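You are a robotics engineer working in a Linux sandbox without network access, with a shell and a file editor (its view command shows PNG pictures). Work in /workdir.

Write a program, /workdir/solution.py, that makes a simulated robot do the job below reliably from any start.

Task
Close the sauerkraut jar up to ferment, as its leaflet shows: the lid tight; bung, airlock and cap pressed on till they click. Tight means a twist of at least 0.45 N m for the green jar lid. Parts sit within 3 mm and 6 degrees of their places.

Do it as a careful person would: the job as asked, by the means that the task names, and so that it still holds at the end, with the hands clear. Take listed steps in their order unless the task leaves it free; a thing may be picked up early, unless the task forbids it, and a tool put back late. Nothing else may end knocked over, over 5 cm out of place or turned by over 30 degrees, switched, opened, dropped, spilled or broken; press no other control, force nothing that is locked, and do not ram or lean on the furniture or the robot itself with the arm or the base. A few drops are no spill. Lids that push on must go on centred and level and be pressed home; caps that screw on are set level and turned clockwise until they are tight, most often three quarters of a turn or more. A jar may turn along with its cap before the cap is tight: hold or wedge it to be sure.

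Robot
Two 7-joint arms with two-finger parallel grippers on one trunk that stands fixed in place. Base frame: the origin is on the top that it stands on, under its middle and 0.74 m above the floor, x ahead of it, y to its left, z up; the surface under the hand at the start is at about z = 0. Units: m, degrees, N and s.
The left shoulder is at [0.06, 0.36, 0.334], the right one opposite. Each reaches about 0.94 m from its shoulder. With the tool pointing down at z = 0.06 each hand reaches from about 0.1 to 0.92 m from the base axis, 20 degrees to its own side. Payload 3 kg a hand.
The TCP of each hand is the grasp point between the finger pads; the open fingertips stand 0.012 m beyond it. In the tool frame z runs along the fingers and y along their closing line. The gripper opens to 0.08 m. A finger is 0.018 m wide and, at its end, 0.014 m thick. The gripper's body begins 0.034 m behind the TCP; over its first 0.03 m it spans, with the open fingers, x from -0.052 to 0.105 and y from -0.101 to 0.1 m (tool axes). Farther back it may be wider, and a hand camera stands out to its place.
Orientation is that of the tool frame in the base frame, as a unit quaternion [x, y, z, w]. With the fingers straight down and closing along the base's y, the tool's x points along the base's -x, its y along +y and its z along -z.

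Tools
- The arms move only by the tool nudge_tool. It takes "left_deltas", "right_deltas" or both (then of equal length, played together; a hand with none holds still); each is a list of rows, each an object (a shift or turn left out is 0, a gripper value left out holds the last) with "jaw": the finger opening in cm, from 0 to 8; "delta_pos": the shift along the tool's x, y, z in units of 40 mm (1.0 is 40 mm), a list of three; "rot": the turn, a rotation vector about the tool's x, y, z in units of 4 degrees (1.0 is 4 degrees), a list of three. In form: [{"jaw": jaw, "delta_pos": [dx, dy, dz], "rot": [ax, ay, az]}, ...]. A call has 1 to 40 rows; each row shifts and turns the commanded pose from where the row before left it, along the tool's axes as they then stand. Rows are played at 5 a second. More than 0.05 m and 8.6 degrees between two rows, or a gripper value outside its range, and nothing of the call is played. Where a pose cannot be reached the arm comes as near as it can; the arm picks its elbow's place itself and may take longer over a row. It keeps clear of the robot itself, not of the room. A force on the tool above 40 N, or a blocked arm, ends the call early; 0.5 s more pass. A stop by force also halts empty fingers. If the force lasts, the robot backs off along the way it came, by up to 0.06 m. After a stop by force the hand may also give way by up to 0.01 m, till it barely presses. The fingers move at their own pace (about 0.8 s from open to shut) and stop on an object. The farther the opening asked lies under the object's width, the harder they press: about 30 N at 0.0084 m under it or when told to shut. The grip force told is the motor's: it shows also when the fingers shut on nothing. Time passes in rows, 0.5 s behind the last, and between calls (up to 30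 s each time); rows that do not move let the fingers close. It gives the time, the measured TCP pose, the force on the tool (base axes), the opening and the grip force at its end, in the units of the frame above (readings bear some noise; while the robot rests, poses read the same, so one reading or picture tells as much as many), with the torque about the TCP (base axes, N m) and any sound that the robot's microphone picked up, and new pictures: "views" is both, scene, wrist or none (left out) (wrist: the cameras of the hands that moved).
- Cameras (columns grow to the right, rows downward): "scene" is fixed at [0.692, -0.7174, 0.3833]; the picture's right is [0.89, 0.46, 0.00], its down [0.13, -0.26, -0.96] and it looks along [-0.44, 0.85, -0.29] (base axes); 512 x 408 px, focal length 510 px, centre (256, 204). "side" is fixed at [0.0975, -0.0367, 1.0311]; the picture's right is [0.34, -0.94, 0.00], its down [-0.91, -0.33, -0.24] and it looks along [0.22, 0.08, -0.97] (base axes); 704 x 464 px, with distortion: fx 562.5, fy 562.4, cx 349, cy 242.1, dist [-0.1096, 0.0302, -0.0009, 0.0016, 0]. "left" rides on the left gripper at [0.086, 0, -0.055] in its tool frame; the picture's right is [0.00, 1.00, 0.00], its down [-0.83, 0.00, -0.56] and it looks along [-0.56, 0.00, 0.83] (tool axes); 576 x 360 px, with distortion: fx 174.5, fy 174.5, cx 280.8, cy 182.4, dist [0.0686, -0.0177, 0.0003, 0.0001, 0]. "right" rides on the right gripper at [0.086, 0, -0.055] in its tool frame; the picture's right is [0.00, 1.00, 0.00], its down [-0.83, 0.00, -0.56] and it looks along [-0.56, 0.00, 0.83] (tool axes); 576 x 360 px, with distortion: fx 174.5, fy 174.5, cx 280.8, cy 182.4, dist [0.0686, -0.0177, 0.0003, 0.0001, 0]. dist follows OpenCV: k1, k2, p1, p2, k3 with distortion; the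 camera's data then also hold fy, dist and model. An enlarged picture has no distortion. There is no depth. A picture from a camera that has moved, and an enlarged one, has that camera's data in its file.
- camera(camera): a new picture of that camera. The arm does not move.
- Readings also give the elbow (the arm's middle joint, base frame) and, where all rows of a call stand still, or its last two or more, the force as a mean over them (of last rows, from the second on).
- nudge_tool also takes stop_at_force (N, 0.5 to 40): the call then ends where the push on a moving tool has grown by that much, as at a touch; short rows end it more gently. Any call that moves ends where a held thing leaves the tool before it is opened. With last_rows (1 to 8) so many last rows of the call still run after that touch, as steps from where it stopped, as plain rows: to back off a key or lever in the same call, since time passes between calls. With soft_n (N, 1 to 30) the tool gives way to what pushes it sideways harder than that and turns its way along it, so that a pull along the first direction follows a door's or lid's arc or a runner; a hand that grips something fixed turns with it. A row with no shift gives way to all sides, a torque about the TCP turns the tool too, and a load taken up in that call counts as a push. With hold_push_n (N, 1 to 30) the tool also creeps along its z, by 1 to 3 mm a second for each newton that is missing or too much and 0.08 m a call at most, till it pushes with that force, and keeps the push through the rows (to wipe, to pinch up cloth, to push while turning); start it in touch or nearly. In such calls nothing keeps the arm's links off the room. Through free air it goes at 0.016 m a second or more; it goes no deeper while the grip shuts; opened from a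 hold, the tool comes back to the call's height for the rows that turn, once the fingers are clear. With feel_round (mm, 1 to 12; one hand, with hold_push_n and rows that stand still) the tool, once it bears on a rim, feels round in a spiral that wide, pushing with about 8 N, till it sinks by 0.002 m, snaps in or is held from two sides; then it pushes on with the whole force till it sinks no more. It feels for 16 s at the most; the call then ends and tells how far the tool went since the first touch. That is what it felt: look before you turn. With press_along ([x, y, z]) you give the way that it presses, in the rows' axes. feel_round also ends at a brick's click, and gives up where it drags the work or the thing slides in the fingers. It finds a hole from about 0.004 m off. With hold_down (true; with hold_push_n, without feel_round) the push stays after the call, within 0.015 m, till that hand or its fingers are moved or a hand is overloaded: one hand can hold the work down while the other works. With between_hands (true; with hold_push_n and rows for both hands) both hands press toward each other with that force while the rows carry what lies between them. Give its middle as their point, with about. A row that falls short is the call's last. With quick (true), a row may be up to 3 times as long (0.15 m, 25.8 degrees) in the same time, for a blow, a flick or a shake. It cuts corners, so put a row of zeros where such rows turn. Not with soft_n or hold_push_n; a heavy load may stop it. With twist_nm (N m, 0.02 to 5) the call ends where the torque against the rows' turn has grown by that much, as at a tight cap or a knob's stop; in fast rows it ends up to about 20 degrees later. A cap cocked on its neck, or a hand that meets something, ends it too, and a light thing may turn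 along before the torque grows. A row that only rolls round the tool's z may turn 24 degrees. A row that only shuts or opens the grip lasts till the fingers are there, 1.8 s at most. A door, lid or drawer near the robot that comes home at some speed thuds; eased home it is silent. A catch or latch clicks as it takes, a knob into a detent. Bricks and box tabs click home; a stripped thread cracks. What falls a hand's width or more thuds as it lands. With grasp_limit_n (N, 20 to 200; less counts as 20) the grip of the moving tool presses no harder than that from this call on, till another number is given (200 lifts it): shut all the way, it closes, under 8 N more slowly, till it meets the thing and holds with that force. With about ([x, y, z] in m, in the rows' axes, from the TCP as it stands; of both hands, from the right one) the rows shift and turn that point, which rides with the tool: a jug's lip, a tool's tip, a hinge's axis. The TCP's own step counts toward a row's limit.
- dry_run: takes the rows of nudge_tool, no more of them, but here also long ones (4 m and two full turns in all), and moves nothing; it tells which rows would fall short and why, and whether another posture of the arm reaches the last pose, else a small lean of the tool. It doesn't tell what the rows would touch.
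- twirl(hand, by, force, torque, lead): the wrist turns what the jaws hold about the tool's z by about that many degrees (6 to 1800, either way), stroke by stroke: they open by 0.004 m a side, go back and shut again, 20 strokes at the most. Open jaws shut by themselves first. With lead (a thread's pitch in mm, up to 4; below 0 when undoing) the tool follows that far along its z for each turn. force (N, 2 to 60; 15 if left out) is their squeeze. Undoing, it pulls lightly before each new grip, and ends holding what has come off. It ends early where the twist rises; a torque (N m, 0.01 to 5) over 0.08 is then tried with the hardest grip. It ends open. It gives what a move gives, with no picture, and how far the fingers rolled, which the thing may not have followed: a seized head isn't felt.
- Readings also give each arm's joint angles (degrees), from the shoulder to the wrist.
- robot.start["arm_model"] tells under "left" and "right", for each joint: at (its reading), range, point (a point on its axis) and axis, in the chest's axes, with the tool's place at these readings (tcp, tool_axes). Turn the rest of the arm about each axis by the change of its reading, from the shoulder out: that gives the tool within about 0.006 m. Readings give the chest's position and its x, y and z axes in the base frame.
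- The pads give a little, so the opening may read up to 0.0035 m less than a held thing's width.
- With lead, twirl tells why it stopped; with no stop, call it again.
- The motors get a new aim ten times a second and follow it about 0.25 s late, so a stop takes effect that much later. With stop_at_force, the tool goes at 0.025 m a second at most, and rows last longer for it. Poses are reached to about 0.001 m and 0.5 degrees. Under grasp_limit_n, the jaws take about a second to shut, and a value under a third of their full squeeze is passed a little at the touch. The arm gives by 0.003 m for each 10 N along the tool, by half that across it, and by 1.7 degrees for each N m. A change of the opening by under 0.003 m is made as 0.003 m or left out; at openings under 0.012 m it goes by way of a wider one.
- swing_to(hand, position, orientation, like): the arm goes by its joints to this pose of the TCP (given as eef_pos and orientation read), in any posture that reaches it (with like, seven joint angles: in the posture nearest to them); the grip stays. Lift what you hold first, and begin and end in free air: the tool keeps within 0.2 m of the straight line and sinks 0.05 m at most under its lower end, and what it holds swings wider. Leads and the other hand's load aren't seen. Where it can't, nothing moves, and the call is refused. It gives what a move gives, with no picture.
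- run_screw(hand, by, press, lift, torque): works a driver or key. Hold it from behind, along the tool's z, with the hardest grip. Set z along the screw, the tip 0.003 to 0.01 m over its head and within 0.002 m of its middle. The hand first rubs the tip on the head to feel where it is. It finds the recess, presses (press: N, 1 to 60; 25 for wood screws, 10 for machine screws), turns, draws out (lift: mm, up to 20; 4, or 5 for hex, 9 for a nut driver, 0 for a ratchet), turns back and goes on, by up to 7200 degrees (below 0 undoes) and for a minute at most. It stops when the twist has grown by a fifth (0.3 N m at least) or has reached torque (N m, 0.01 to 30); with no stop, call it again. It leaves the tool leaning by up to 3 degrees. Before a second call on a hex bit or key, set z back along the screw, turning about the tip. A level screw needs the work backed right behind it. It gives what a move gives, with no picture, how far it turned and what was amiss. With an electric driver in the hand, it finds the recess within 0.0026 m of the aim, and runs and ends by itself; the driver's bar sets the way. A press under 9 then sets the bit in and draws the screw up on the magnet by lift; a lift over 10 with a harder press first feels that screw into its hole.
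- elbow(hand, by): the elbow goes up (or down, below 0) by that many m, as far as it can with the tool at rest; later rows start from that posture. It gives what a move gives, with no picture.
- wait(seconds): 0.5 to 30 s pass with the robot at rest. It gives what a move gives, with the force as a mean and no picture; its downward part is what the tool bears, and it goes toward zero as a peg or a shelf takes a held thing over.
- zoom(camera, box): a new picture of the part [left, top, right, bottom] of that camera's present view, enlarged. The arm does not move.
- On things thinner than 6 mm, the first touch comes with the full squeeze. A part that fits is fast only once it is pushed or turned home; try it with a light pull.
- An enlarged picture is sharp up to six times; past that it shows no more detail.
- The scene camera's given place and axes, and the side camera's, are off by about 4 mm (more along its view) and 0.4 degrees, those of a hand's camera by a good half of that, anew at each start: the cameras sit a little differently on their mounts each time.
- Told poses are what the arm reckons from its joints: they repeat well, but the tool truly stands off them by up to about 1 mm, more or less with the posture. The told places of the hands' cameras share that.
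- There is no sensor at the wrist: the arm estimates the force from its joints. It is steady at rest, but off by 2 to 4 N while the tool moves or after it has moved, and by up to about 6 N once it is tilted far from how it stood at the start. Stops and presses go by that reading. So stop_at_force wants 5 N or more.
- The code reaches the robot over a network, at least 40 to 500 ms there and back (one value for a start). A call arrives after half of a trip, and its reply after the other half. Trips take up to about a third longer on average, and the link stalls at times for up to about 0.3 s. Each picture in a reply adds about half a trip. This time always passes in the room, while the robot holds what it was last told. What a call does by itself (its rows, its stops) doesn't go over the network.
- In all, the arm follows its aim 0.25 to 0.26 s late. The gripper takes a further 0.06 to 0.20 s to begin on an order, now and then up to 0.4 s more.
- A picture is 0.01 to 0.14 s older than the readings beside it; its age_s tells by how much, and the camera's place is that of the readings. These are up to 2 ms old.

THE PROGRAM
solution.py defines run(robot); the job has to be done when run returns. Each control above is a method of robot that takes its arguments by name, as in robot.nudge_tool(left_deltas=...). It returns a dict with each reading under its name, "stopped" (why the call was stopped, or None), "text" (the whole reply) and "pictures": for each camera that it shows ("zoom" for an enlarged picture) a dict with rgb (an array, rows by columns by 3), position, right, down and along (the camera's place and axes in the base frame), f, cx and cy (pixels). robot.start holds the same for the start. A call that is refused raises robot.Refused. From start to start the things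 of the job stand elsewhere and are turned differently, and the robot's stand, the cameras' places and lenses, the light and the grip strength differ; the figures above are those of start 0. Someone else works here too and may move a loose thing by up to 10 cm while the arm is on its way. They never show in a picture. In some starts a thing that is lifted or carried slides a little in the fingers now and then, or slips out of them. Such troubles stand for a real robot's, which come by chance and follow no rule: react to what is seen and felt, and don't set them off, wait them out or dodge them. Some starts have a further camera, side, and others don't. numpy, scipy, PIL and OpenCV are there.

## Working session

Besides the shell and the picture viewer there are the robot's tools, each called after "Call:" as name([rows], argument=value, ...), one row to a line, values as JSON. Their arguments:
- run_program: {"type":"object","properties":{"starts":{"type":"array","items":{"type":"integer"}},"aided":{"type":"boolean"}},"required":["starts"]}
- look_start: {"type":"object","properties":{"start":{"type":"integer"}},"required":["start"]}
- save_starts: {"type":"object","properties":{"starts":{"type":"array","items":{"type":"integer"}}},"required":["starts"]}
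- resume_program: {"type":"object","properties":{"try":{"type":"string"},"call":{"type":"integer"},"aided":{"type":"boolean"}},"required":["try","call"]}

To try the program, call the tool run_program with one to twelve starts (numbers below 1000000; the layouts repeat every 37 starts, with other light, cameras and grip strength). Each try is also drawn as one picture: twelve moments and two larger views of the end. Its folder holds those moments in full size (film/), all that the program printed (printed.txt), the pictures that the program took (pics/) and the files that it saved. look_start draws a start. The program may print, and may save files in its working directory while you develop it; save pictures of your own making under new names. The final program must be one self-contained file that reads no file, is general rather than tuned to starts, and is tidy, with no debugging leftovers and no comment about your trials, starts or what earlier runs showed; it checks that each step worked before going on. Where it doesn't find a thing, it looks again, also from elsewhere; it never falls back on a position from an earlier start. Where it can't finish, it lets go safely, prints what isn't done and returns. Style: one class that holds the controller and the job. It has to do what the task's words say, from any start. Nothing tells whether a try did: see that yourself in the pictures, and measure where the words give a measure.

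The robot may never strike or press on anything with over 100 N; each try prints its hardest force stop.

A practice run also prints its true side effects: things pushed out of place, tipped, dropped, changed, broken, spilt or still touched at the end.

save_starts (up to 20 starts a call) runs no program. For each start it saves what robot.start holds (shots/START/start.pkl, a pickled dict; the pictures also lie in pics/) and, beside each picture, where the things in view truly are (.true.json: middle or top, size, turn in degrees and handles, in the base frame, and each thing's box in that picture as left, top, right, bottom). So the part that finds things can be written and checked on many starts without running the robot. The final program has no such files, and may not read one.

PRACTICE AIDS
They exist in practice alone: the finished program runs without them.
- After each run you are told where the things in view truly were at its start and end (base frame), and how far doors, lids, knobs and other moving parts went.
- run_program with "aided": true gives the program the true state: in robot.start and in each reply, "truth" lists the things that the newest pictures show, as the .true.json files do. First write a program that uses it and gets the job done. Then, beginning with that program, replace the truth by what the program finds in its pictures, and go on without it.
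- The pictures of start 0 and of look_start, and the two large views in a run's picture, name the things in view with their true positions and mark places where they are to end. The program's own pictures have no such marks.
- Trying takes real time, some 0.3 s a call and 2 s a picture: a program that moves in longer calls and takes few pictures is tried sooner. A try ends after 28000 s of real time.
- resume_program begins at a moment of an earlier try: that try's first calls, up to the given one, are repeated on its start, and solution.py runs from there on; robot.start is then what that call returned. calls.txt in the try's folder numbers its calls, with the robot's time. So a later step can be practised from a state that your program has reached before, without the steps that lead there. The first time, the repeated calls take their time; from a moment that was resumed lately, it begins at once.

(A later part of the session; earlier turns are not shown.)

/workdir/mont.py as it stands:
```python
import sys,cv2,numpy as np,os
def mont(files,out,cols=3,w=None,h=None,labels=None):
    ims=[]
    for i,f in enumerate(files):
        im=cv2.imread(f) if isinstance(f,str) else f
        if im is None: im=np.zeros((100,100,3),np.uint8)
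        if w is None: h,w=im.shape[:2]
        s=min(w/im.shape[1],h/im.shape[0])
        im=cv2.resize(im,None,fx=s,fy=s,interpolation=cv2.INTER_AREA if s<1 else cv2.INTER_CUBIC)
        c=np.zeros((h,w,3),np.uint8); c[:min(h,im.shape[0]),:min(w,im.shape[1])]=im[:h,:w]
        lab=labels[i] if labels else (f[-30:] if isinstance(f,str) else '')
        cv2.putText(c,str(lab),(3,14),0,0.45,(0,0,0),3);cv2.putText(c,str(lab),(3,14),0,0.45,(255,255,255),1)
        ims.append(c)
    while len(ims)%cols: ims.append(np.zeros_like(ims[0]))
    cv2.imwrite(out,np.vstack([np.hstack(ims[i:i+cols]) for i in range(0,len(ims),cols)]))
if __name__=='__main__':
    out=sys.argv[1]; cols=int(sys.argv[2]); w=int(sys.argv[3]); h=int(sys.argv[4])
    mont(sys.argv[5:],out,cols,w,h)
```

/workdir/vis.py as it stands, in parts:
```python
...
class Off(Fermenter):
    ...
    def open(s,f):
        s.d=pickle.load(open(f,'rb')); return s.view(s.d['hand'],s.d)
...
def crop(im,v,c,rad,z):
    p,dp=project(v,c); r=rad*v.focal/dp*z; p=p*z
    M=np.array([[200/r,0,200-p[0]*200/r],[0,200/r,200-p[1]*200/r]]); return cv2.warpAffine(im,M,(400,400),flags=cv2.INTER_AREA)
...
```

View /workdir/runs/157_start276/film.png

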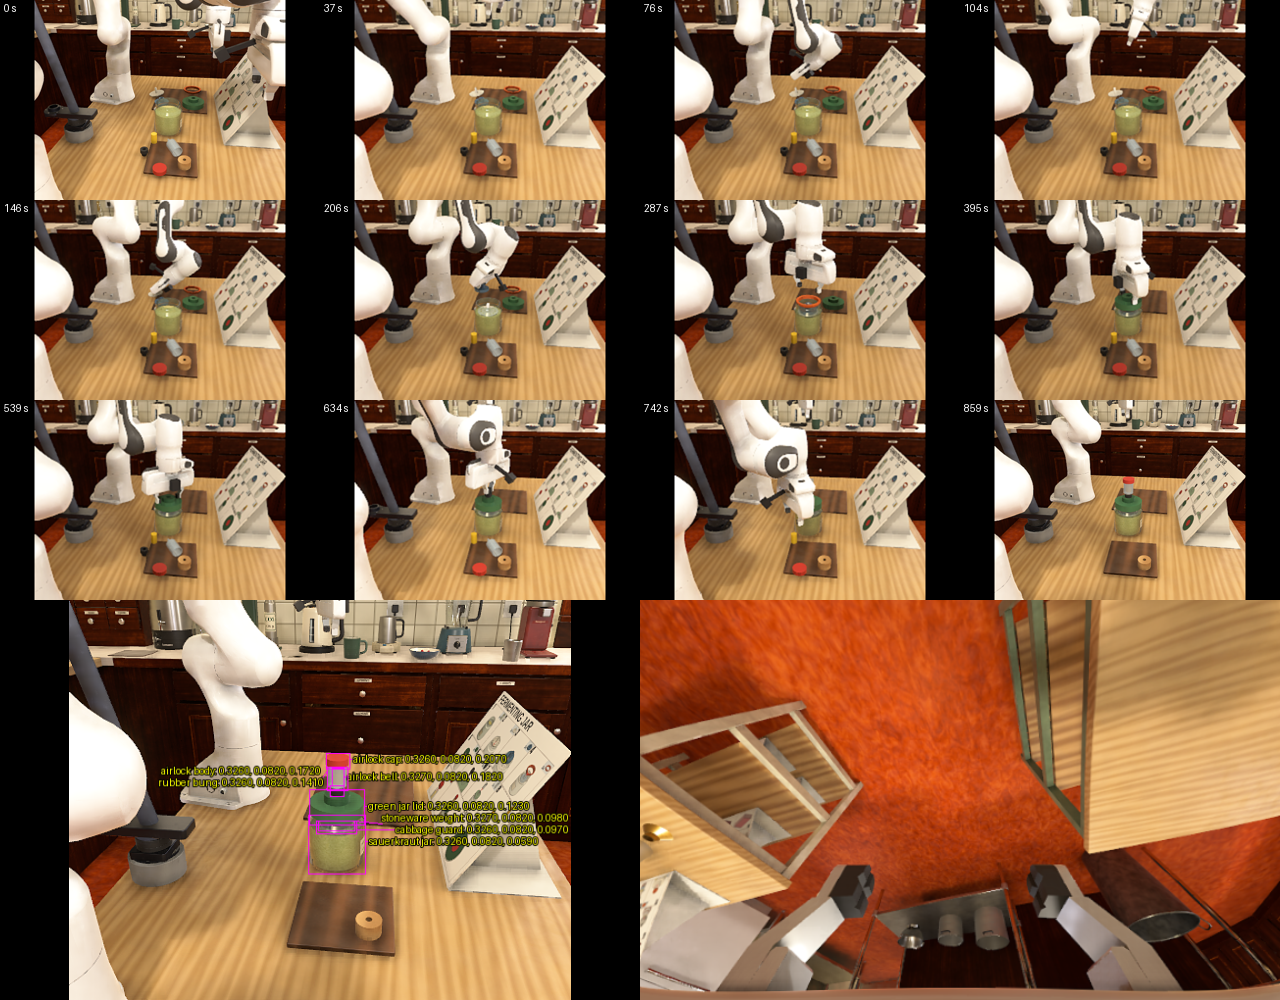

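Call:
run_program(starts=[277,278,279,280,281,282,283,284,285,286,287,288])

```text
start 277: the program ran to its end; ended at 654 s after 519 calls; force stops 0; side effects: none; picture: runs/158_start277/film.png
truly, at the start (base frame, m): sauerkraut jar middle [0.239, 0.053, 0.059], turned 84.0 degrees; cabbage guard middle [0.192, 0.386, 0.027], turned 38.0 degrees; stoneware weight middle [0.214, 0.223, 0.024], turned 132.0 degrees; jar seal middle [0.308, 0.41, 0.015], turned -62.0 degrees; airlock bell middle [0.265, -0.079, 0.027], turned -41.0 degrees; green jar lid middle [0.36, 0.257, 0.028], turned -74.0 degrees; rubber bung middle [0.227, -0.134, 0.022], turned 173.0 degrees; airlock body middle [0.36, -0.133, 0.027], turned 45.0 degrees; airlock cap middle [0.257, -0.183, 0.016], turned -80.0 degrees; fermenting jar leaflet middle [0.572, 0.03, 0.133], turned -93.0 degrees; jar parts board middle [0.285, 0.298, 0.005], turned -74.0 degrees; airlock board middle [0.292, -0.135, 0.017], turned -80.0 degrees
truly, at the end (base frame, m): sauerkraut jar middle [0.239, 0.055, 0.059], turned 79.0 degrees; cabbage guard middle [0.239, 0.055, 0.097], turned 33.0 degrees; stoneware weight middle [0.239, 0.054, 0.098], turned 141.0 degrees; jar seal middle [0.239, 0.054, 0.117], turned -51.0 degrees; airlock bell middle [0.239, 0.055, 0.182], turned -7.0 degrees; green jar lid middle [0.239, 0.055, 0.123], turned 85.0 degrees; rubber bung middle [0.239, 0.055, 0.142], turned -37.0 degrees; airlock body middle [0.239, 0.055, 0.172], turned -26.0 degrees; airlock cap middle [0.239, 0.055, 0.207], turned 50.0 degrees

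start 278: the program ran to its end; ended at 687 s after 500 calls; force stops 0; side effects: none; picture: runs/158_start278/film.png
truly, at the start (base frame, m): sauerkraut jar middle [0.262, 0.002, 0.059], turned -32.0 degrees; cabbage guard middle [0.2, 0.288, 0.027], turned 78.0 degrees; stoneware weight middle [0.185, 0.165, 0.024], turned 115.0 degrees; jar seal middle [0.36, 0.335, 0.015], turned -65.0 degrees; airlock bell middle [0.275, -0.084, 0.01], turned -5.0 degrees; green jar lid middle [0.359, 0.169, 0.028], turned -91.0 degrees; rubber bung middle [0.383, -0.144, 0.022], turned 61.0 degrees; airlock body middle [0.377, -0.339, 0.018], turned -161.0 degrees; airlock cap middle [0.256, -0.197, 0.016], turned -55.0 degrees; fermenting jar leaflet middle [0.558, 0.045, 0.133], turned -87.0 degrees; jar parts board middle [0.299, 0.229, 0.005], turned -91.0 degrees; airlock board middle [0.305, -0.188, 0.017], turned -91.0 degrees
truly, at the end (base frame, m): sauerkraut jar middle [0.262, 0.003, 0.059], turned -34.0 degrees; cabbage guard middle [0.261, 0.003, 0.097], turned 115.0 degrees; stoneware weight middle [0.261, 0.002, 0.098], turned 112.0 degrees; jar seal middle [0.262, 0.003, 0.117], turned -77.0 degrees; airlock bell middle [0.26, 0.003, 0.182], turned -27.0 degrees; green jar lid middle [0.262, 0.003, 0.123], turned 49.0 degrees; rubber bung middle [0.262, 0.003, 0.141], turned 85.0 degrees; airlock body middle [0.262, 0.003, 0.172], turned 65.0 degrees; airlock cap middle [0.262, 0.003, 0.207], turned 53.0 degrees

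start 279: the program ran to its end; ended at 677 s after 519 calls; force stops 0; side effects: none; picture: runs/158_start279/film.png
truly, at the start (base frame, m): sauerkraut jar middle [0.352, 0.057, 0.059], turned -119.0 degrees; cabbage guard middle [0.296, 0.432, 0.024], turned -88.0 degrees; stoneware weight middle [0.319, 0.229, 0.024], turned -118.0 degrees; jar seal middle [0.475, 0.365, 0.015], turned 92.0 degrees; airlock bell middle [0.257, -0.098, 0.01], turned -90.0 degrees; green jar lid middle [0.43, 0.236, 0.028], turned -87.0 degrees; rubber bung middle [0.432, -0.187, 0.022], turned 149.0 degrees; airlock body middle [0.364, -0.234, 0.024], turned -164.0 degrees; airlock cap middle [0.44, -0.065, 0.012], turned 98.0 degrees; airlock board middle [0.355, -0.14, 0.017], turned -90.0 degrees; fermenting jar leaflet middle [0.641, 0.028, 0.133], turned -90.0 degrees; jar parts board middle [0.367, 0.293, 0.005], turned -87.0 degrees
truly, at the end (base frame, m): sauerkraut jar middle [0.359, 0.044, 0.059], turned -92.0 degrees; cabbage guard middle [0.362, 0.038, 0.097], turned -5.0 degrees; stoneware weight middle [0.362, 0.039, 0.098], turned 124.0 degrees; jar seal middle [0.36, 0.044, 0.117], turned 54.0 degrees; airlock bell middle [0.359, 0.043, 0.182], turned -104.0 degrees; green jar lid middle [0.359, 0.044, 0.123], turned 94.0 degrees; rubber bung middle [0.359, 0.044, 0.141], turned -164.0 degrees; airlock body middle [0.359, 0.044, 0.172], turned 8.0 degrees; airlock cap middle [0.359, 0.044, 0.207], turned 133.0 degrees

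start 280: the program ran to its end; ended at 738 s after 533 calls; force stops 0; side effects: none; picture: runs/158_start280/film.png
truly, at the start (base frame, m): sauerkraut jar middle [0.324, -0.002, 0.059], turned 117.0 degrees; cabbage guard middle [0.265, 0.324, 0.027], turned -99.0 degrees; stoneware weight middle [0.248, 0.176, 0.022], turned 137.0 degrees; jar seal middle [0.429, 0.336, 0.015], turned 130.0 degrees; airlock bell middle [0.37, -0.176, 0.027], turned -58.0 degrees; green jar lid middle [0.443, 0.173, 0.028], turned -87.0 degrees; rubber bung middle [0.448, -0.064, 0.013], turned -69.0 degrees; airlock body middle [0.368, -0.293, 0.018], turned -100.0 degrees; airlock cap middle [0.281, -0.119, 0.013], turned -150.0 degrees; fermenting jar leaflet middle [0.629, 0.022, 0.133], turned -92.0 degrees; jar parts board middle [0.38, 0.229, 0.005], turned -87.0 degrees; airlock board middle [0.364, -0.183, 0.017], turned -94.0 degrees
truly, at the end (base frame, m): sauerkraut jar middle [0.323, -0.003, 0.059], turned 115.0 degrees; cabbage guard middle [0.322, -0.004, 0.097], turned -106.0 degrees; stoneware weight middle [0.323, -0.003, 0.098], turned 29.0 degrees; jar seal middle [0.323, -0.003, 0.117], turned 45.0 degrees; airlock bell middle [0.323, -0.003, 0.182], turned -13.0 degrees; green jar lid middle [0.323, -0.003, 0.123], turned 39.0 degrees; rubber bung middle [0.323, -0.003, 0.141], turned -38.0 degrees; airlock body middle [0.323, -0.003, 0.172], turned -87.0 degrees; airlock cap middle [0.323, -0.003, 0.207], turned -55.0 degrees

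start 281: the program ran to its end; ended at 774 s after 492 calls; force stops 0; side effects: none; picture: runs/158_start281/film.png
truly, at the start (base frame, m): sauerkraut jar middle [0.396, -0.013, 0.059], turned -119.0 degrees; cabbage guard middle [0.238, 0.363, 0.025], turned -164.0 degrees; stoneware weight middle [0.263, 0.208, 0.024], turned 29.0 degrees; jar seal middle [0.466, 0.338, 0.013], turned -35.0 degrees; airlock bell middle [0.324, -0.284, 0.01], turned -4.0 degrees; green jar lid middle [0.4, 0.158, 0.028], turned -99.0 degrees; rubber bung middle [0.352, -0.124, 0.022], turned 177.0 degrees; airlock body middle [0.432, -0.21, 0.026], turned -141.0 degrees; airlock cap middle [0.3, -0.203, 0.016], turned 121.0 degrees; fermenting jar leaflet middle [0.609, 0.023, 0.133], turned -90.0 degrees; airlock board middle [0.354, -0.185, 0.017], turned -89.0 degrees; jar parts board middle [0.35, 0.226, 0.005], turned -99.0 degrees
truly, at the end (base frame, m): sauerkraut jar middle [0.396, -0.012, 0.059], turned -120.0 degrees; cabbage guard middle [0.396, -0.012, 0.097], turned 89.0 degrees; stoneware weight middle [0.396, -0.012, 0.098], turned 88.0 degrees; jar seal middle [0.396, -0.013, 0.117], turned -54.0 degrees; airlock bell middle [0.396, -0.012, 0.182], turned 175.0 degrees; green jar lid middle [0.396, -0.012, 0.123], turned 75.0 degrees; rubber bung middle [0.396, -0.012, 0.141], turned 173.0 degrees; airlock body middle [0.396, -0.012, 0.172], turned -80.0 degrees; airlock cap middle [0.396, -0.012, 0.207], turned -99.0 degrees

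start 282: the program ran to its end; ended at 777 s after 497 calls; force stops 0; side effects: none; picture: runs/158_start282/film.png
truly, at the start (base frame, m): sauerkraut jar middle [0.238, 0.002, 0.059], turned -141.0 degrees; cabbage guard middle [0.213, 0.358, 0.027], turned 171.0 degrees; stoneware weight middle [0.18, 0.164, 0.021], turned -1.0 degrees; jar seal middle [0.379, 0.386, 0.012], turned -164.0 degrees; airlock bell middle [0.338, -0.287, 0.01], turned 177.0 degrees; green jar lid middle [0.391, 0.245, 0.028], turned -119.0 degrees; rubber bung middle [0.212, -0.148, 0.013], turned -179.0 degrees; airlock body middle [0.332, -0.17, 0.027], turned -124.0 degrees; airlock cap middle [0.392, -0.22, 0.013], turned 77.0 degrees; fermenting jar leaflet middle [0.583, -0.011, 0.133], turned -90.0 degrees; airlock board middle [0.305, -0.19, 0.017], turned -90.0 degrees
truly, at the end (base frame, m): sauerkraut jar middle [0.168, 0.032, 0.059], turned -140.0 degrees; cabbage guard middle [0.168, 0.032, 0.097], turned 138.0 degrees; stoneware weight middle [0.167, 0.032, 0.098], turned -77.0 degrees; jar seal middle [0.168, 0.031, 0.117], turned 144.0 degrees; airlock bell middle [0.168, 0.032, 0.182], turned 7.0 degrees; green jar lid middle [0.168, 0.032, 0.123], turned 30.0 degrees; rubber bung middle [0.168, 0.032, 0.141], turned -43.0 degrees; airlock body middle [0.168, 0.032, 0.172], turned -68.0 degrees; airlock cap middle [0.168, 0.032, 0.207], turned 162.0 degrees

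start 283: the program ran to its end; ended at 869 s after 572 calls; force stops 0; side effects: none; picture: runs/158_start283/film.png
truly, at the start (base frame, m): sauerkraut jar middle [0.33, 0.116, 0.059], turned -6.0 degrees; cabbage guard middle [0.258, 0.435, 0.027], turned 9.0 degrees; stoneware weight middle [0.229, 0.28, 0.021], turned -77.0 degrees; jar seal middle [0.443, 0.454, 0.015], turned 6.0 degrees; airlock bell middle [0.426, -0.078, 0.027], turned -107.0 degrees; green jar lid middle [0.382, 0.283, 0.028], turned -109.0 degrees; rubber bung middle [0.384, -0.184, 0.013], turned -158.0 degrees; airlock body middle [0.367, 0.003, 0.025], turned 85.0 degrees; airlock cap middle [0.297, -0.165, 0.016], turned 99.0 degrees; fermenting jar leaflet middle [0.638, 0.007, 0.133], turned -90.0 degrees; jar parts board middle [0.362, 0.35, 0.005], turned -85.0 degrees; airlock board middle [0.355, -0.09, 0.017], turned -90.0 degrees
truly, at the end (base frame, m): sauerkraut jar middle [0.33, 0.117, 0.059], turned -20.0 degrees; cabbage guard middle [0.331, 0.117, 0.097], turned 17.0 degrees; stoneware weight middle [0.33, 0.117, 0.098], turned -111.0 degrees; jar seal middle [0.329, 0.117, 0.117], turned -89.0 degrees; airlock bell middle [0.331, 0.117, 0.182], turned -46.0 degrees; green jar lid middle [0.33, 0.117, 0.123], turned 16.0 degrees; rubber bung middle [0.33, 0.117, 0.141], turned -124.0 degrees; airlock body middle [0.33, 0.117, 0.172], turned 8.0 degrees; airlock cap middle [0.33, 0.117, 0.207], turned -77.0 degrees

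start 284: the program ran to its end; ended at 598 s after 474 calls; force stops 0; side effects: none; picture: runs/158_start284/film.png
truly, at the start (base frame, m): sauerkraut jar middle [0.371, 0.105, 0.059], turned -80.0 degrees; cabbage guard middle [0.272, 0.432, 0.027], turned -94.0 degrees; stoneware weight middle [0.251, 0.308, 0.024], turned 135.0 degrees; jar seal middle [0.428, 0.412, 0.015], turned -114.0 degrees; airlock bell middle [0.344, 0.004, 0.027], turned 74.0 degrees; green jar lid middle [0.397, 0.262, 0.028], turned -163.0 degrees; rubber bung middle [0.445, -0.05, 0.013], turned -25.0 degrees; airlock body middle [0.466, -0.164, 0.018], turned -14.0 degrees; airlock cap middle [0.314, -0.093, 0.016], turned -61.0 degrees; jar parts board middle [0.355, 0.327, 0.005], turned -97.0 degrees; fermenting jar leaflet middle [0.624, 0.086, 0.133], turned -91.0 degrees; airlock board middle [0.338, -0.072, 0.017], turned -97.0 degrees
truly, at the end (base frame, m): sauerkraut jar middle [0.371, 0.104, 0.059], turned -82.0 degrees; cabbage guard middle [0.37, 0.105, 0.097], turned -128.0 degrees; stoneware weight middle [0.371, 0.104, 0.098], turned 108.0 degrees; jar seal middle [0.371, 0.105, 0.117], turned 169.0 degrees; airlock bell middle [0.37, 0.104, 0.182], turned 62.0 degrees; green jar lid middle [0.371, 0.104, 0.123], turned -6.0 degrees; rubber bung middle [0.371, 0.104, 0.142], turned 3.0 degrees; airlock body middle [0.37, 0.104, 0.172], turned 140.0 degrees; airlock cap middle [0.37, 0.104, 0.207], turned -26.0 degrees

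start 285: the program ran to its end; ended at 644 s after 466 calls; force stops 0; side effects: none; picture: runs/158_start285/film.png
truly, at the start (base frame, m): sauerkraut jar middle [0.406, -0.017, 0.059], turned -177.0 degrees; cabbage guard middle [0.261, 0.362, 0.027], turned -168.0 degrees; stoneware weight middle [0.284, 0.217, 0.024], turned -18.0 degrees; jar seal middle [0.442, 0.337, 0.015], turned -24.0 degrees; airlock bell middle [0.416, -0.138, 0.027], turned 177.0 degrees; green jar lid middle [0.434, 0.194, 0.028], turned -93.0 degrees; rubber bung middle [0.346, -0.169, 0.022], turned 153.0 degrees; airlock body middle [0.434, -0.267, 0.027], turned 80.0 degrees; airlock cap middle [0.339, -0.26, 0.016], turned -110.0 degrees; fermenting jar leaflet middle [0.639, -0.036, 0.133], turned -90.0 degrees; jar parts board middle [0.377, 0.258, 0.005], turned -93.0 degrees
truly, at the end (base frame, m): sauerkraut jar middle [0.407, -0.017, 0.059], turned -179.0 degrees; cabbage guard middle [0.406, -0.018, 0.097], turned -160.0 degrees; stoneware weight middle [0.407, -0.018, 0.098], turned 158.0 degrees; jar seal middle [0.407, -0.017, 0.117], turned -67.0 degrees; airlock bell middle [0.406, -0.016, 0.182], turned -167.0 degrees; green jar lid middle [0.407, -0.017, 0.123], turned 43.0 degrees; rubber bung middle [0.407, -0.017, 0.141], turned -180.0 degrees; airlock body middle [0.407, -0.017, 0.172], turned 142.0 degrees; airlock cap middle [0.407, -0.017, 0.207], turned 24.0 degrees

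start 286: the program ran to its end; ended at 579 s after 459 calls; force stops 0; side effects: none; picture: runs/158_start286/film.png
truly, at the start (base frame, m): sauerkraut jar middle [0.302, 0.001, 0.059], turned 166.0 degrees; cabbage guard middle [0.411, 0.411, 0.018], turned 116.0 degrees; stoneware weight middle [0.295, 0.221, 0.024], turned -23.0 degrees; jar seal middle [0.43, 0.29, 0.015], turned -90.0 degrees; airlock bell middle [0.262, -0.267, 0.018], turned -177.0 degrees; green jar lid middle [0.43, 0.165, 0.028], turned -90.0 degrees; rubber bung middle [0.375, -0.151, 0.022], turned 45.0 degrees; airlock body middle [0.456, -0.127, 0.021], turned -23.0 degrees; airlock cap middle [0.282, -0.193, 0.016], turned 21.0 degrees; fermenting jar leaflet middle [0.628, -0.005, 0.133], turned -92.0 degrees; airlock board middle [0.355, -0.19, 0.017], turned -90.0 degrees; jar parts board middle [0.37, 0.225, 0.005], turned -90.0 degrees
truly, at the end (base frame, m): sauerkraut jar middle [0.303, 0.001, 0.059], turned 165.0 degrees; cabbage guard middle [0.303, 0.0, 0.097], turned 47.0 degrees; stoneware weight middle [0.303, 0.001, 0.098], turned 172.0 degrees; jar seal middle [0.304, 0.001, 0.117], turned -118.0 degrees; airlock bell middle [0.302, 0.002, 0.182], turned -177.0 degrees; green jar lid middle [0.303, 0.001, 0.123], turned 41.0 degrees; rubber bung middle [0.303, 0.001, 0.141], turned 60.0 degrees; airlock body middle [0.303, 0.001, 0.172], turned -45.0 degrees; airlock cap middle [0.303, 0.001, 0.207], turned 144.0 degrees

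start 287: the program ran to its end; ended at 783 s after 540 calls; force stops 0; side effects: none; picture: runs/158_start287/film.png
truly, at the start (base frame, m): sauerkraut jar middle [0.274, -0.04, 0.059], turned -107.0 degrees; cabbage guard middle [0.227, 0.305, 0.027], turned 159.0 degrees; stoneware weight middle [0.148, 0.152, 0.024], turned -10.0 degrees; jar seal middle [0.366, 0.311, 0.014], turned -8.0 degrees; airlock bell middle [0.346, -0.238, 0.018], turned 86.0 degrees; green jar lid middle [0.274, 0.158, 0.028], turned 20.0 degrees; rubber bung middle [0.347, -0.329, 0.013], turned 99.0 degrees; airlock body middle [0.316, -0.118, 0.018], turned 79.0 degrees; airlock cap middle [0.162, -0.16, 0.014], turned 157.0 degrees; fermenting jar leaflet middle [0.527, -0.042, 0.133], turned -90.0 degrees
truly, at the end (base frame, m): sauerkraut jar middle [0.274, -0.04, 0.059], turned -110.0 degrees; cabbage guard middle [0.274, -0.04, 0.097], turned 179.0 degrees; stoneware weight middle [0.274, -0.04, 0.098], turned -29.0 degrees; jar seal middle [0.275, -0.041, 0.117], turned -81.0 degrees; airlock bell middle [0.273, -0.04, 0.182], turned -119.0 degrees; green jar lid middle [0.274, -0.04, 0.123], turned 167.0 degrees; rubber bung middle [0.274, -0.04, 0.141], turned 41.0 degrees; airlock body middle [0.274, -0.04, 0.172], turned 112.0 degrees; airlock cap middle [0.274, -0.04, 0.207], turned 162.0 degrees

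start 288: the program ran to its end; ended at 670 s after 506 calls; force stops 0; side effects: none; picture: runs/158_start288/film.png
truly, at the start (base frame, m): sauerkraut jar middle [0.349, 0.097, 0.059], turned -14.0 degrees; cabbage guard middle [0.292, 0.472, 0.023], turned 81.0 degrees; stoneware weight middle [0.252, 0.349, 0.024], turned -16.0 degrees; jar seal middle [0.487, 0.458, 0.011], turned -8.0 degrees; airlock bell middle [0.271, 0.015, 0.01], turned 21.0 degrees; green jar lid middle [0.425, 0.314, 0.028], turned 160.0 degrees; rubber bung middle [0.298, -0.079, 0.022], turned 150.0 degrees; airlock body middle [0.416, -0.168, 0.026], turned -51.0 degrees; airlock cap middle [0.275, -0.158, 0.013], turned 52.0 degrees; fermenting jar leaflet middle [0.63, 0.172, 0.133], turned -93.0 degrees; jar parts board middle [0.37, 0.325, 0.005], turned -90.0 degrees
truly, at the end (base frame, m): sauerkraut jar middle [0.349, 0.096, 0.059], turned -15.0 degrees; cabbage guard middle [0.348, 0.095, 0.097], turned 125.0 degrees; stoneware weight middle [0.349, 0.095, 0.098], turned -43.0 degrees; jar seal middle [0.349, 0.096, 0.117], turned -106.0 degrees; airlock bell middle [0.35, 0.095, 0.182], turned 36.0 degrees; green jar lid middle [0.349, 0.096, 0.123], turned -76.0 degrees; rubber bung middle [0.349, 0.096, 0.141], turned -167.0 degrees; airlock body middle [0.349, 0.096, 0.172], turned -46.0 degrees; airlock cap middle [0.349, 0.096, 0.207], turned 1.0 degrees
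```

```bash
cd /workdir; wc -c runs/158_*/printed.txt | tail -1; ls runs/158_start279/film; awk '{printf "%s:%s:%s ", $1,$2,substr($4,1,2)} END{print ""}' runs/158_start279/calls.txt | fold -w 220; ls runs/158_start279/pics | grep png | tr '\n' ' '
```

```text
0 total
00_0s.png
01_23s.png
02_59s.png
03_87s.png
04_127s.png
05_161s.png
06_223s.png
07_278s.png
08_384s.png
09_474s.png
10_618s.png
11_677s.png
1:2.0:sw 2:4.7:sw 3:6.4:sw 4:7.5:wa 5:7.6:zo 6:7.9:zo 7:8.7:zo 8:8.9:zo 9:9.5:zo 10:9.8:zo 11:10.5:zo 12:11.1:zo 13:11.7:zo 14:12.3:zo 15:13.4:zo 16:14.3:zo 17:15.1:zo 18:16.2:zo 19:17.3:zo 20:17.7:zo 21:18.0:zo 22:20.4:
sw 23:22.6:sw 24:25.1:sw 25:26.7:sw 26:27.8:wa 27:27.9:zo 28:28.2:zo 29:28.4:zo 30:29.8:zo 31:30.4:zo 32:31.2:zo 33:32.4:zo 34:35.2:sw 35:37.1:sw 36:39.1:sw 37:40.1:wa 38:40.2:zo 39:45.1:sw 40:47.2:sw 41:49.2:sw 42:50.3:
wa 43:50.4:zo 44:51.8:nu 45:54.2:nu 46:56.6:nu 47:57.5:nu 48:59.1:nu 49:60.6:sw 50:62.1:sw 51:64.1:sw 52:66.2:sw 53:67.3:wa 54:67.4:zo 55:67.8:zo 56:69.6:nu 57:70.4:nu 58:75.6:nu 59:76.6:nu 60:78.0:nu 61:79.4:nu 62:80.2:
nu 63:81.2:wa 64:81.3:zo 65:81.6:zo 66:84.0:sw 67:86.2:sw 68:87.3:wa 69:87.3:zo 70:93.9:sw 71:96.2:sw 72:97.3:wa 73:97.4:zo 74:98.7:nu 75:101.1:nu 76:103.5:nu 77:104.7:nu 78:106.3:nu 79:107.7:sw 80:108.8:sw 81:110.1:sw 8
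2:111.5:sw 83:113.1:sw 84:114.8:sw 85:115.8:wa 86:115.9:zo 87:116.4:zo 88:118.6:nu 89:119.4:nu 90:124.0:nu 91:125.4:nu 92:126.8:nu 93:128.0:nu 94:128.8:nu 95:129.9:wa 96:130.0:zo 97:130.3:zo 98:131.5:nu 99:132.9:nu 100:1
35.5:nu 101:137.3:nu 102:138.1:nu 103:139.1:nu 104:140.1:nu 105:141.3:nu 106:142.7:nu 107:143.7:nu 108:144.8:wa 109:144.9:zo 110:145.2:zo 111:147.9:sw 112:149.0:wa 113:149.1:zo 114:152.0:sw 115:153.1:wa 116:153.2:zo 117:
154.7:nu 118:157.1:nu 119:159.7:nu 120:160.9:nu 121:162.5:nu 122:164.1:sw 123:165.2:wa 124:165.3:zo 125:169.7:nu 126:170.8:wa 127:170.8:zo 128:171.3:zo 129:173.5:nu 130:174.3:nu 131:176.2:nu 132:177.2:nu 133:179.4:nu 134
:180.8:nu 135:182.0:nu 136:183.1:wa 137:183.2:zo 138:183.4:zo 139:184.6:nu 140:186.8:nu 141:189.0:nu 142:190.0:nu 143:190.9:nu 144:191.9:nu 145:192.9:nu 146:193.9:nu 147:194.9:nu 148:195.9:nu 149:196.9:nu 150:197.9:nu 15
1:198.9:nu 152:199.9:nu 153:201.1:nu 154:202.3:nu 155:203.3:nu 156:204.6:sw 157:205.7:wa 158:205.8:zo 159:208.9:sw 160:209.9:wa 161:210.0:zo 162:211.4:nu 163:213.8:nu 164:216.2:nu 165:217.7:nu 166:219.3:nu 167:220.6:sw 1
68:221.9:sw 169:223.0:wa 170:223.1:zo 171:223.6:zo 172:225.4:nu 173:226.2:nu 174:228.2:nu 175:229.7:nu 176:231.1:nu 177:232.1:nu 178:232.9:nu 179:233.9:wa 180:234.1:zo 181:234.3:zo 182:236.8:sw 183:239.0:sw 184:241.2:sw 
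185:242.2:nu 186:243.4:nu 187:245.2:nu 188:246.6:nu 189:247.6:nu 190:248.6:nu 191:249.6:nu 192:250.6:nu 193:251.6:nu 194:252.6:nu 195:253.8:nu 196:254.8:nu 197:256.1:nu 198:257.1:nu 199:258.2:nu 200:259.2:nu 201:260.4:nu
 202:261.4:nu 203:262.6:nu 204:263.6:nu 205:264.8:nu 206:265.8:nu 207:267.0:nu 208:268.0:nu 209:269.2:nu 210:270.2:nu 211:271.2:nu 212:272.2:nu 213:273.1:nu 214:274.1:nu 215:275.3:nu 216:276.7:nu 217:277.7:nu 218:278.5:n
u 219:279.6:wa 220:279.7:zo 221:279.9:zo 222:282.4:sw 223:284.6:sw 224:286.8:sw 225:289.0:sw 226:291.3:sw 227:292.3:nu 228:293.5:nu 229:295.2:nu 230:296.4:nu 231:297.4:nu 232:298.4:nu 233:299.4:nu 234:300.4:nu 235:301.6:
nu 236:302.6:nu 237:303.8:nu 238:304.8:nu 239:305.8:nu 240:306.8:nu 241:307.8:nu 242:308.8:nu 243:309.8:nu 244:310.8:nu 245:311.8:nu 246:312.8:nu 247:313.8:nu 248:314.8:nu 249:315.8:nu 250:316.8:nu 251:317.9:nu 252:318.9
:nu 253:319.9:nu 254:320.9:nu 255:321.9:nu 256:322.9:nu 257:323.9:nu 258:324.9:nu 259:325.8:nu 260:326.8:nu 261:327.8:nu 262:328.8:nu 263:329.8:nu 264:330.8:nu 265:331.8:nu 266:332.8:nu 267:334.3:nu 268:335.3:nu 269:336.
3:nu 270:337.3:nu 271:338.3:nu 272:339.5:nu 273:340.7:nu 274:341.7:nu 275:342.5:nu 276:343.6:wa 277:343.7:zo 278:345.8:sw 279:347.8:sw 280:349.8:sw 281:350.9:wa 282:350.9:zo 283:351.2:zo 284:353.8:sw 285:354.9:wa 286:355
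.0:zo 287:355.2:zo 288:357.4:sw 289:358.4:nu 290:359.6:nu 291:360.4:nu 292:361.2:nu 293:361.9:nu 294:362.8:nu 295:363.6:nu 296:364.3:nu 297:365.1:nu 298:365.9:nu 299:367.7:nu 300:369.1:nu 301:370.1:nu 302:371.1:nu 303:37
2.1:nu 304:373.1:nu 305:374.1:nu 306:375.1:nu 307:376.1:nu 308:377.1:nu 309:378.1:nu 310:379.1:nu 311:380.1:nu 312:381.1:nu 313:382.0:nu 314:383.2:nu 315:384.4:nu 316:385.4:nu 317:386.2:nu 318:387.3:wa 319:387.4:zo 320:3
87.7:zo 321:390.4:sw 322:392.8:sw 323:394.6:sw 324:396.4:sw 325:397.5:wa 326:397.6:zo 327:403.6:sw 328:404.7:wa 329:404.8:zo 330:406.2:nu 331:408.6:nu 332:411.1:nu 333:412.9:nu 334:414.4:nu 335:416.6:sw 336:417.7:wa 337:
417.8:zo 338:418.3:zo 339:421.7:nu 340:422.5:nu 341:424.6:nu 342:425.6:nu 343:427.0:nu 344:428.4:nu 345:429.2:nu 346:430.3:wa 347:430.4:zo 348:430.7:zo 349:432.6:nu 350:434.7:nu 351:436.9:nu 352:437.9:nu 353:438.9:nu 354
:439.9:nu 355:440.9:nu 356:441.9:nu 357:442.9:nu 358:443.9:nu 359:444.9:nu 360:445.9:nu 361:447.1:nu 362:448.3:nu 363:449.9:nu 364:451.6:sw 365:452.8:wa 366:452.8:zo 367:457.9:sw 368:459.0:wa 369:459.1:zo 370:462.4:sw 37
1:463.5:wa 372:463.6:zo 373:464.9:nu 374:467.3:nu 375:469.7:nu 376:471.3:nu 377:472.5:nu 378:474.1:nu 379:475.5:nu 380:477.4:sw 381:478.5:wa 382:478.6:zo 383:483.3:sw 384:484.4:wa 385:484.5:zo 386:486.5:sw 387:487.6:wa 3
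88:487.7:zo 389:489.1:nu 390:491.4:nu 391:494.0:nu 392:495.6:nu 393:496.9:nu 394:498.5:nu 395:499.9:nu 396:501.6:sw 397:503.3:sw 398:504.4:wa 399:504.4:zo 400:508.5:sw 401:509.6:wa 402:509.7:zo 403:512.0:sw 404:513.1:wa 
405:513.2:zo 406:514.6:nu 407:517.0:nu 408:519.4:nu 409:521.0:nu 410:522.6:nu 411:525.1:sw 412:527.0:sw 413:528.4:sw 414:529.5:wa 415:529.6:zo 416:531.8:nu 417:533.3:nu 418:537.3:nu 419:538.3:nu 420:539.7:nu 421:540.9:nu
 422:542.2:sw 423:544.2:sw 424:545.3:wa 425:545.4:zo 426:545.6:zo 427:547.2:nu 428:549.3:nu 429:551.3:nu 430:552.3:nu 431:553.3:nu 432:554.3:nu 433:555.3:nu 434:556.2:nu 435:557.2:nu 436:558.4:nu 437:559.6:nu 438:561.0:n
u 439:562.3:sw 440:563.7:sw 441:564.8:wa 442:564.9:zo 443:569.9:sw 444:571.6:sw 445:573.4:sw 446:575.4:sw 447:577.2:sw 448:579.0:sw 449:580.3:sw 450:581.4:wa 451:581.5:zo 452:582.8:nu 453:585.2:nu 454:587.6:nu 455:589.2:
nu 456:590.8:nu 457:593.3:sw 458:595.4:sw 459:596.5:wa 460:596.6:zo 461:597.0:zo 462:599.0:nu 463:599.8:nu 464:603.6:nu 465:604.5:nu 466:606.0:nu 467:607.1:nu 468:609.0:sw 469:610.1:wa 470:610.2:zo 471:610.5:zo 472:613.1
:sw 473:615.5:sw 474:618.2:sw 475:619.5:sw 476:620.9:sw 477:622.0:wa 478:622.1:zo 479:627.4:sw 480:628.7:sw 481:629.8:wa 482:629.9:zo 483:631.1:nu 484:633.5:nu 485:636.0:nu 486:637.6:nu 487:639.2:nu 488:640.7:sw 489:642.
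0:sw 490:643.1:wa 491:643.1:zo 492:643.6:zo 493:645.8:nu 494:646.5:nu 495:649.1:nu 496:650.1:nu 497:651.5:nu 498:652.7:nu 499:653.5:nu 500:654.5:wa 501:654.6:zo 502:654.9:zo 503:656.5:nu 504:658.7:nu 505:660.7:nu 506:661
.7:nu 507:662.7:nu 508:663.7:nu 509:664.7:nu 510:665.6:nu 511:667.1:nu 512:668.3:nu 513:669.7:nu 514:671.9:sw 515:674.1:sw 516:676.5:sw 
000_left.png 000_right.png 000_scene.png 000_side.png 006_zoom.png 007_zoom.png 008_zoom.png 009_zoom.png 010_zoom.png 011_zoom.png 012_zoom.png 013_zoom.png 014_zoom.png 016_zoom.png 017_zoom.png 018_zoom.png 019_zoom.png 020_zoom.png 021_zoom.png 023_zoom.png 024_zoom.png 032_zoom.png 033_zoom.png 034_zoom.png 035_zoom.png 036_zoom.png 037_zoom.png 038_zoom.png 044_zoom.png 051_zoom.png 066_zoom.png 067_zoom.png 078_zoom.png 079_zoom.png 084_zoom.png 089_zoom.png 107_zoom.png 108_zoom.png 119_zoom.png 120_zoom.png 134_zoom.png 135_zoom.png 138_zoom.png 142_zoom.png 151_zoom.png 155_zoom.png 156_zoom.png 166_zoom.png 167_zoom.png 189_zoom.png 192_zoom.png 203_zoom.png 204_zoom.png 213_zoom.png 214_zoom.png 257_zoom.png 258_zoom.png 317_zoom.png 323_zoom.png 324_zoom.png 327_zoom.png 328_zoom.png 362_zoom.png 363_zoom.png 369_zoom.png 373_zoom.png 381_zoom.png 382_zoom.png 392_zoom.png 393_zoom.png 412_zoom.png 415_zoom.png 418_zoom.png 429_zoom.png 432_zoom.png 435_zoom.png 447_zoom.png 450_zoom.png 453_zoom.png 464_zoom.png 474_zoom.png 475_zoom.png 492_zoom.png 501_zoom.png 511_zoom.png 512_zoom.png 521_zoom.png 522_zoom.png 530_zoom.png 534_zoom.png 543_zoom.png 544_zoom.png 554_zoom.png 555_zoom.png 
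```

View /workdir/runs/158_start279/film.png

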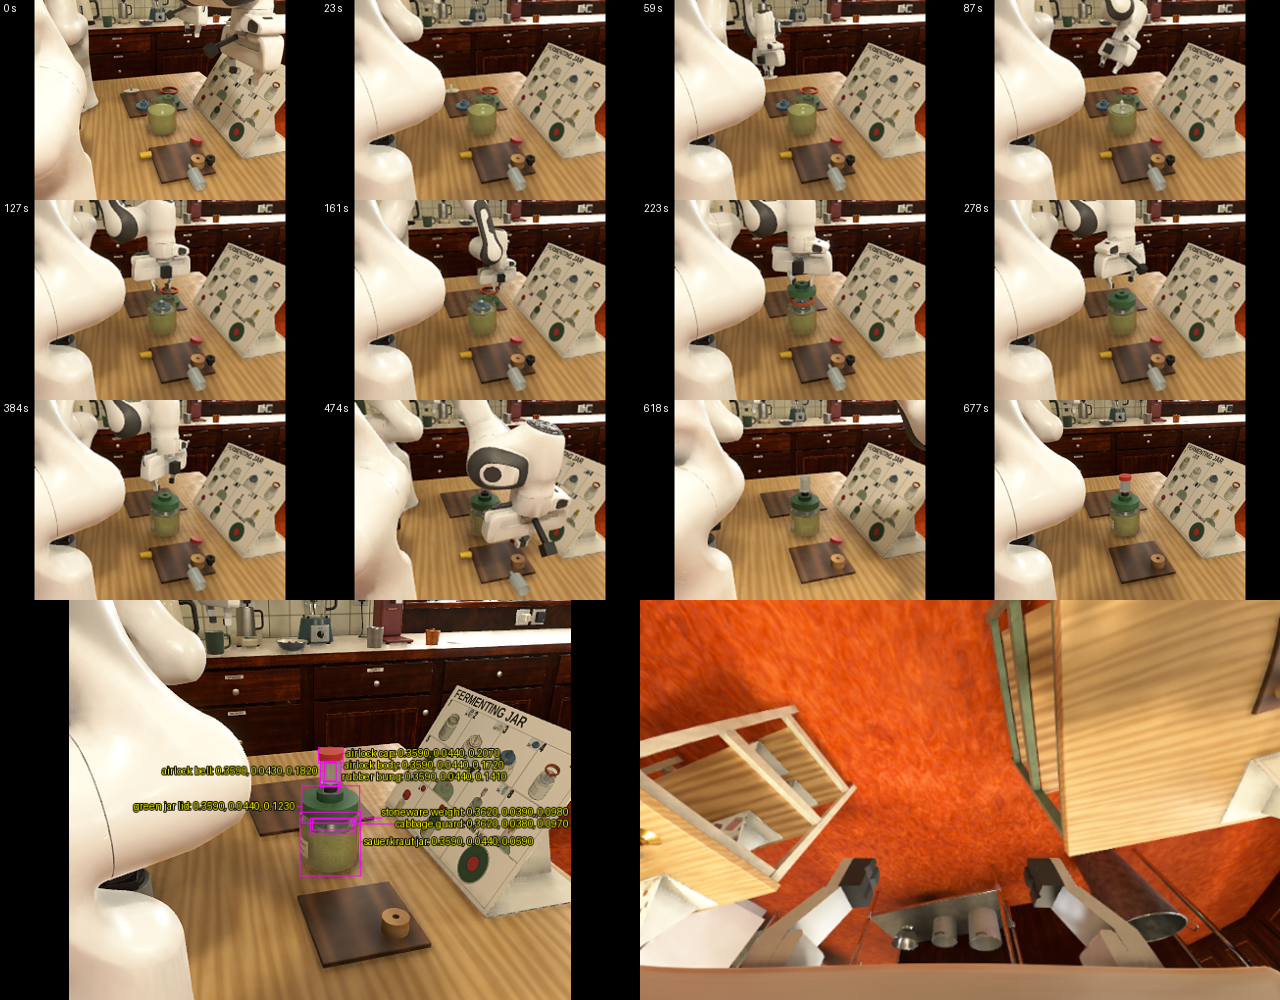

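```bash
cd /workdir && python mont.py m.png 3 432 270 runs/158_start279/pics/{257,258,317,324,327,328}_zoom.png; for n in 257 258 317 327; do cat runs/158_start279/pics/${n}_zoom.json; echo; done; python - <<'E'
from PIL import Image
a=[Image.open('/workdir/runs/158_start279/film/%s.png'%n).convert('RGB') for n in ('06_223s','07_278s','08_384s')]
print(a[0].size); w,h=a[0].size
o=Image.new('RGB',(1350,600))
for i,im in enumerate(a): o.paste(im.crop((int(w*.36),int(h*.25),int(w*.66),int(h*.75))).resize((450,600),Image.LANCZOS),(450*i,0))
o.save('/workdir/m2.png')
E
```

```text
{"position": [0.3912, -0.0191, 0.256], "right": [-0.8885, -0.4589, -0.0027], "down": [-0.381, 0.7344, 0.5617], "along": [-0.2556, 0.5001, -0.8274], "f": 408.2, "cx": 291.9, "cy": 259.0, "age_s": 0.081}
{"position": [0.3912, -0.0191, 0.256], "right": [-0.8885, -0.4589, -0.0027], "down": [-0.381, 0.7344, 0.5617], "along": [-0.2557, 0.5001, -0.8274], "f": 422.0, "cx": 293.0, "cy": 194.1, "age_s": 0.097}
{"position": [0.4363, 0.074, 0.253], "right": [0.1957, -0.9807, 0.0061], "down": [-0.8119, -0.1586, 0.5619], "along": [-0.55, -0.115, -0.8272], "f": 403.2, "cx": 292.9, "cy": 255.8, "age_s": 0.091}
{"position": [0.3582, 0.1295, 0.2523], "right": [1.0, 0.0042, -0.0011], "down": [0.0041, -0.8289, 0.5595], "along": [0.0015, -0.5595, -0.8289], "f": 400.8, "cx": 293.9, "cy": 256.4, "age_s": 0.097}
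(640, 400)
```

View /workdir/m.png

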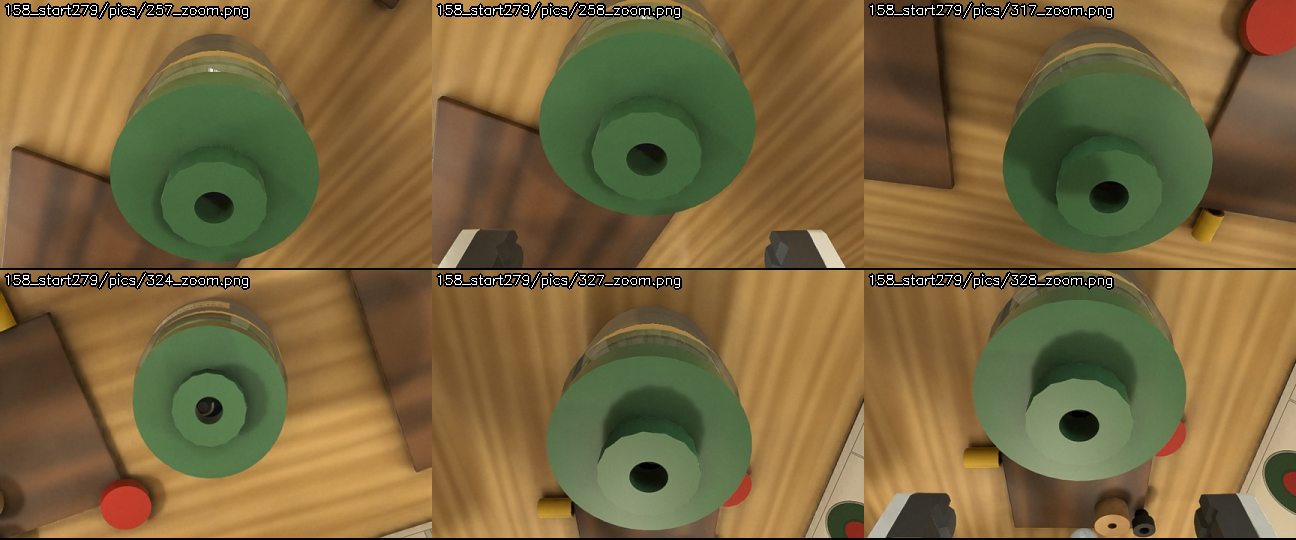

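View /workdir/m2.png

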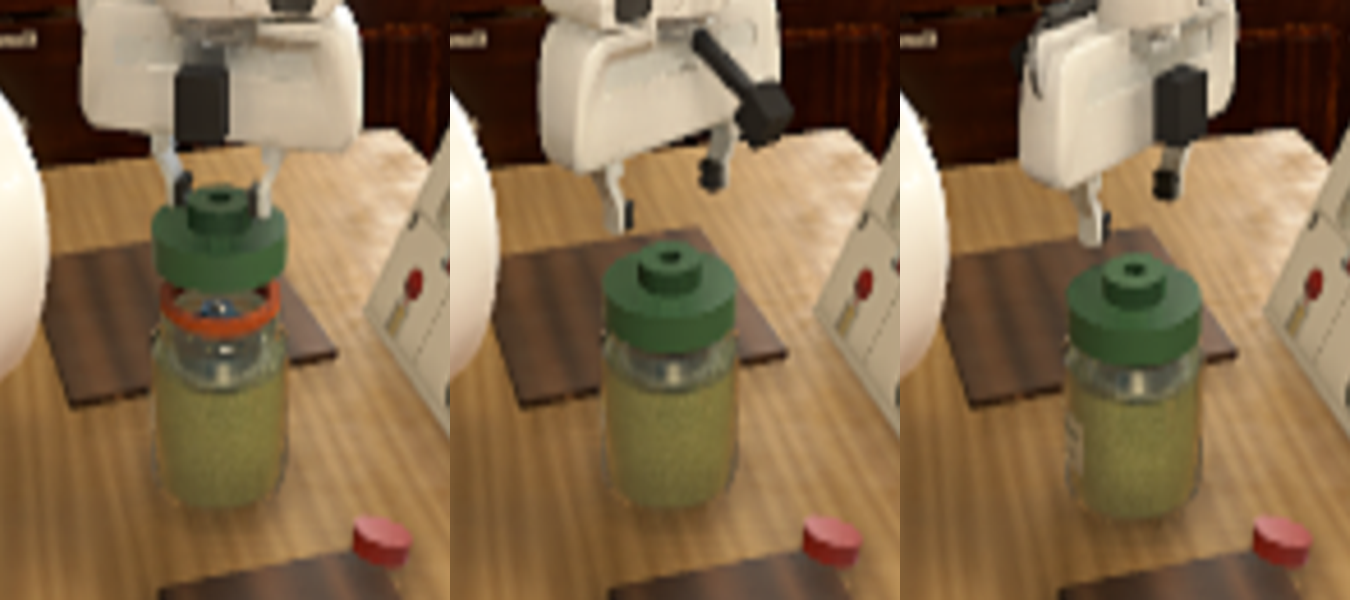

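```bash
cd /workdir && cat > solution.py <<'E'
def run(robot):
    r = robot.start
    print({k: v for k, v in r.items() if k.startswith('left')})
    print(r.get('text'))
E
```

```text
(no output)
```

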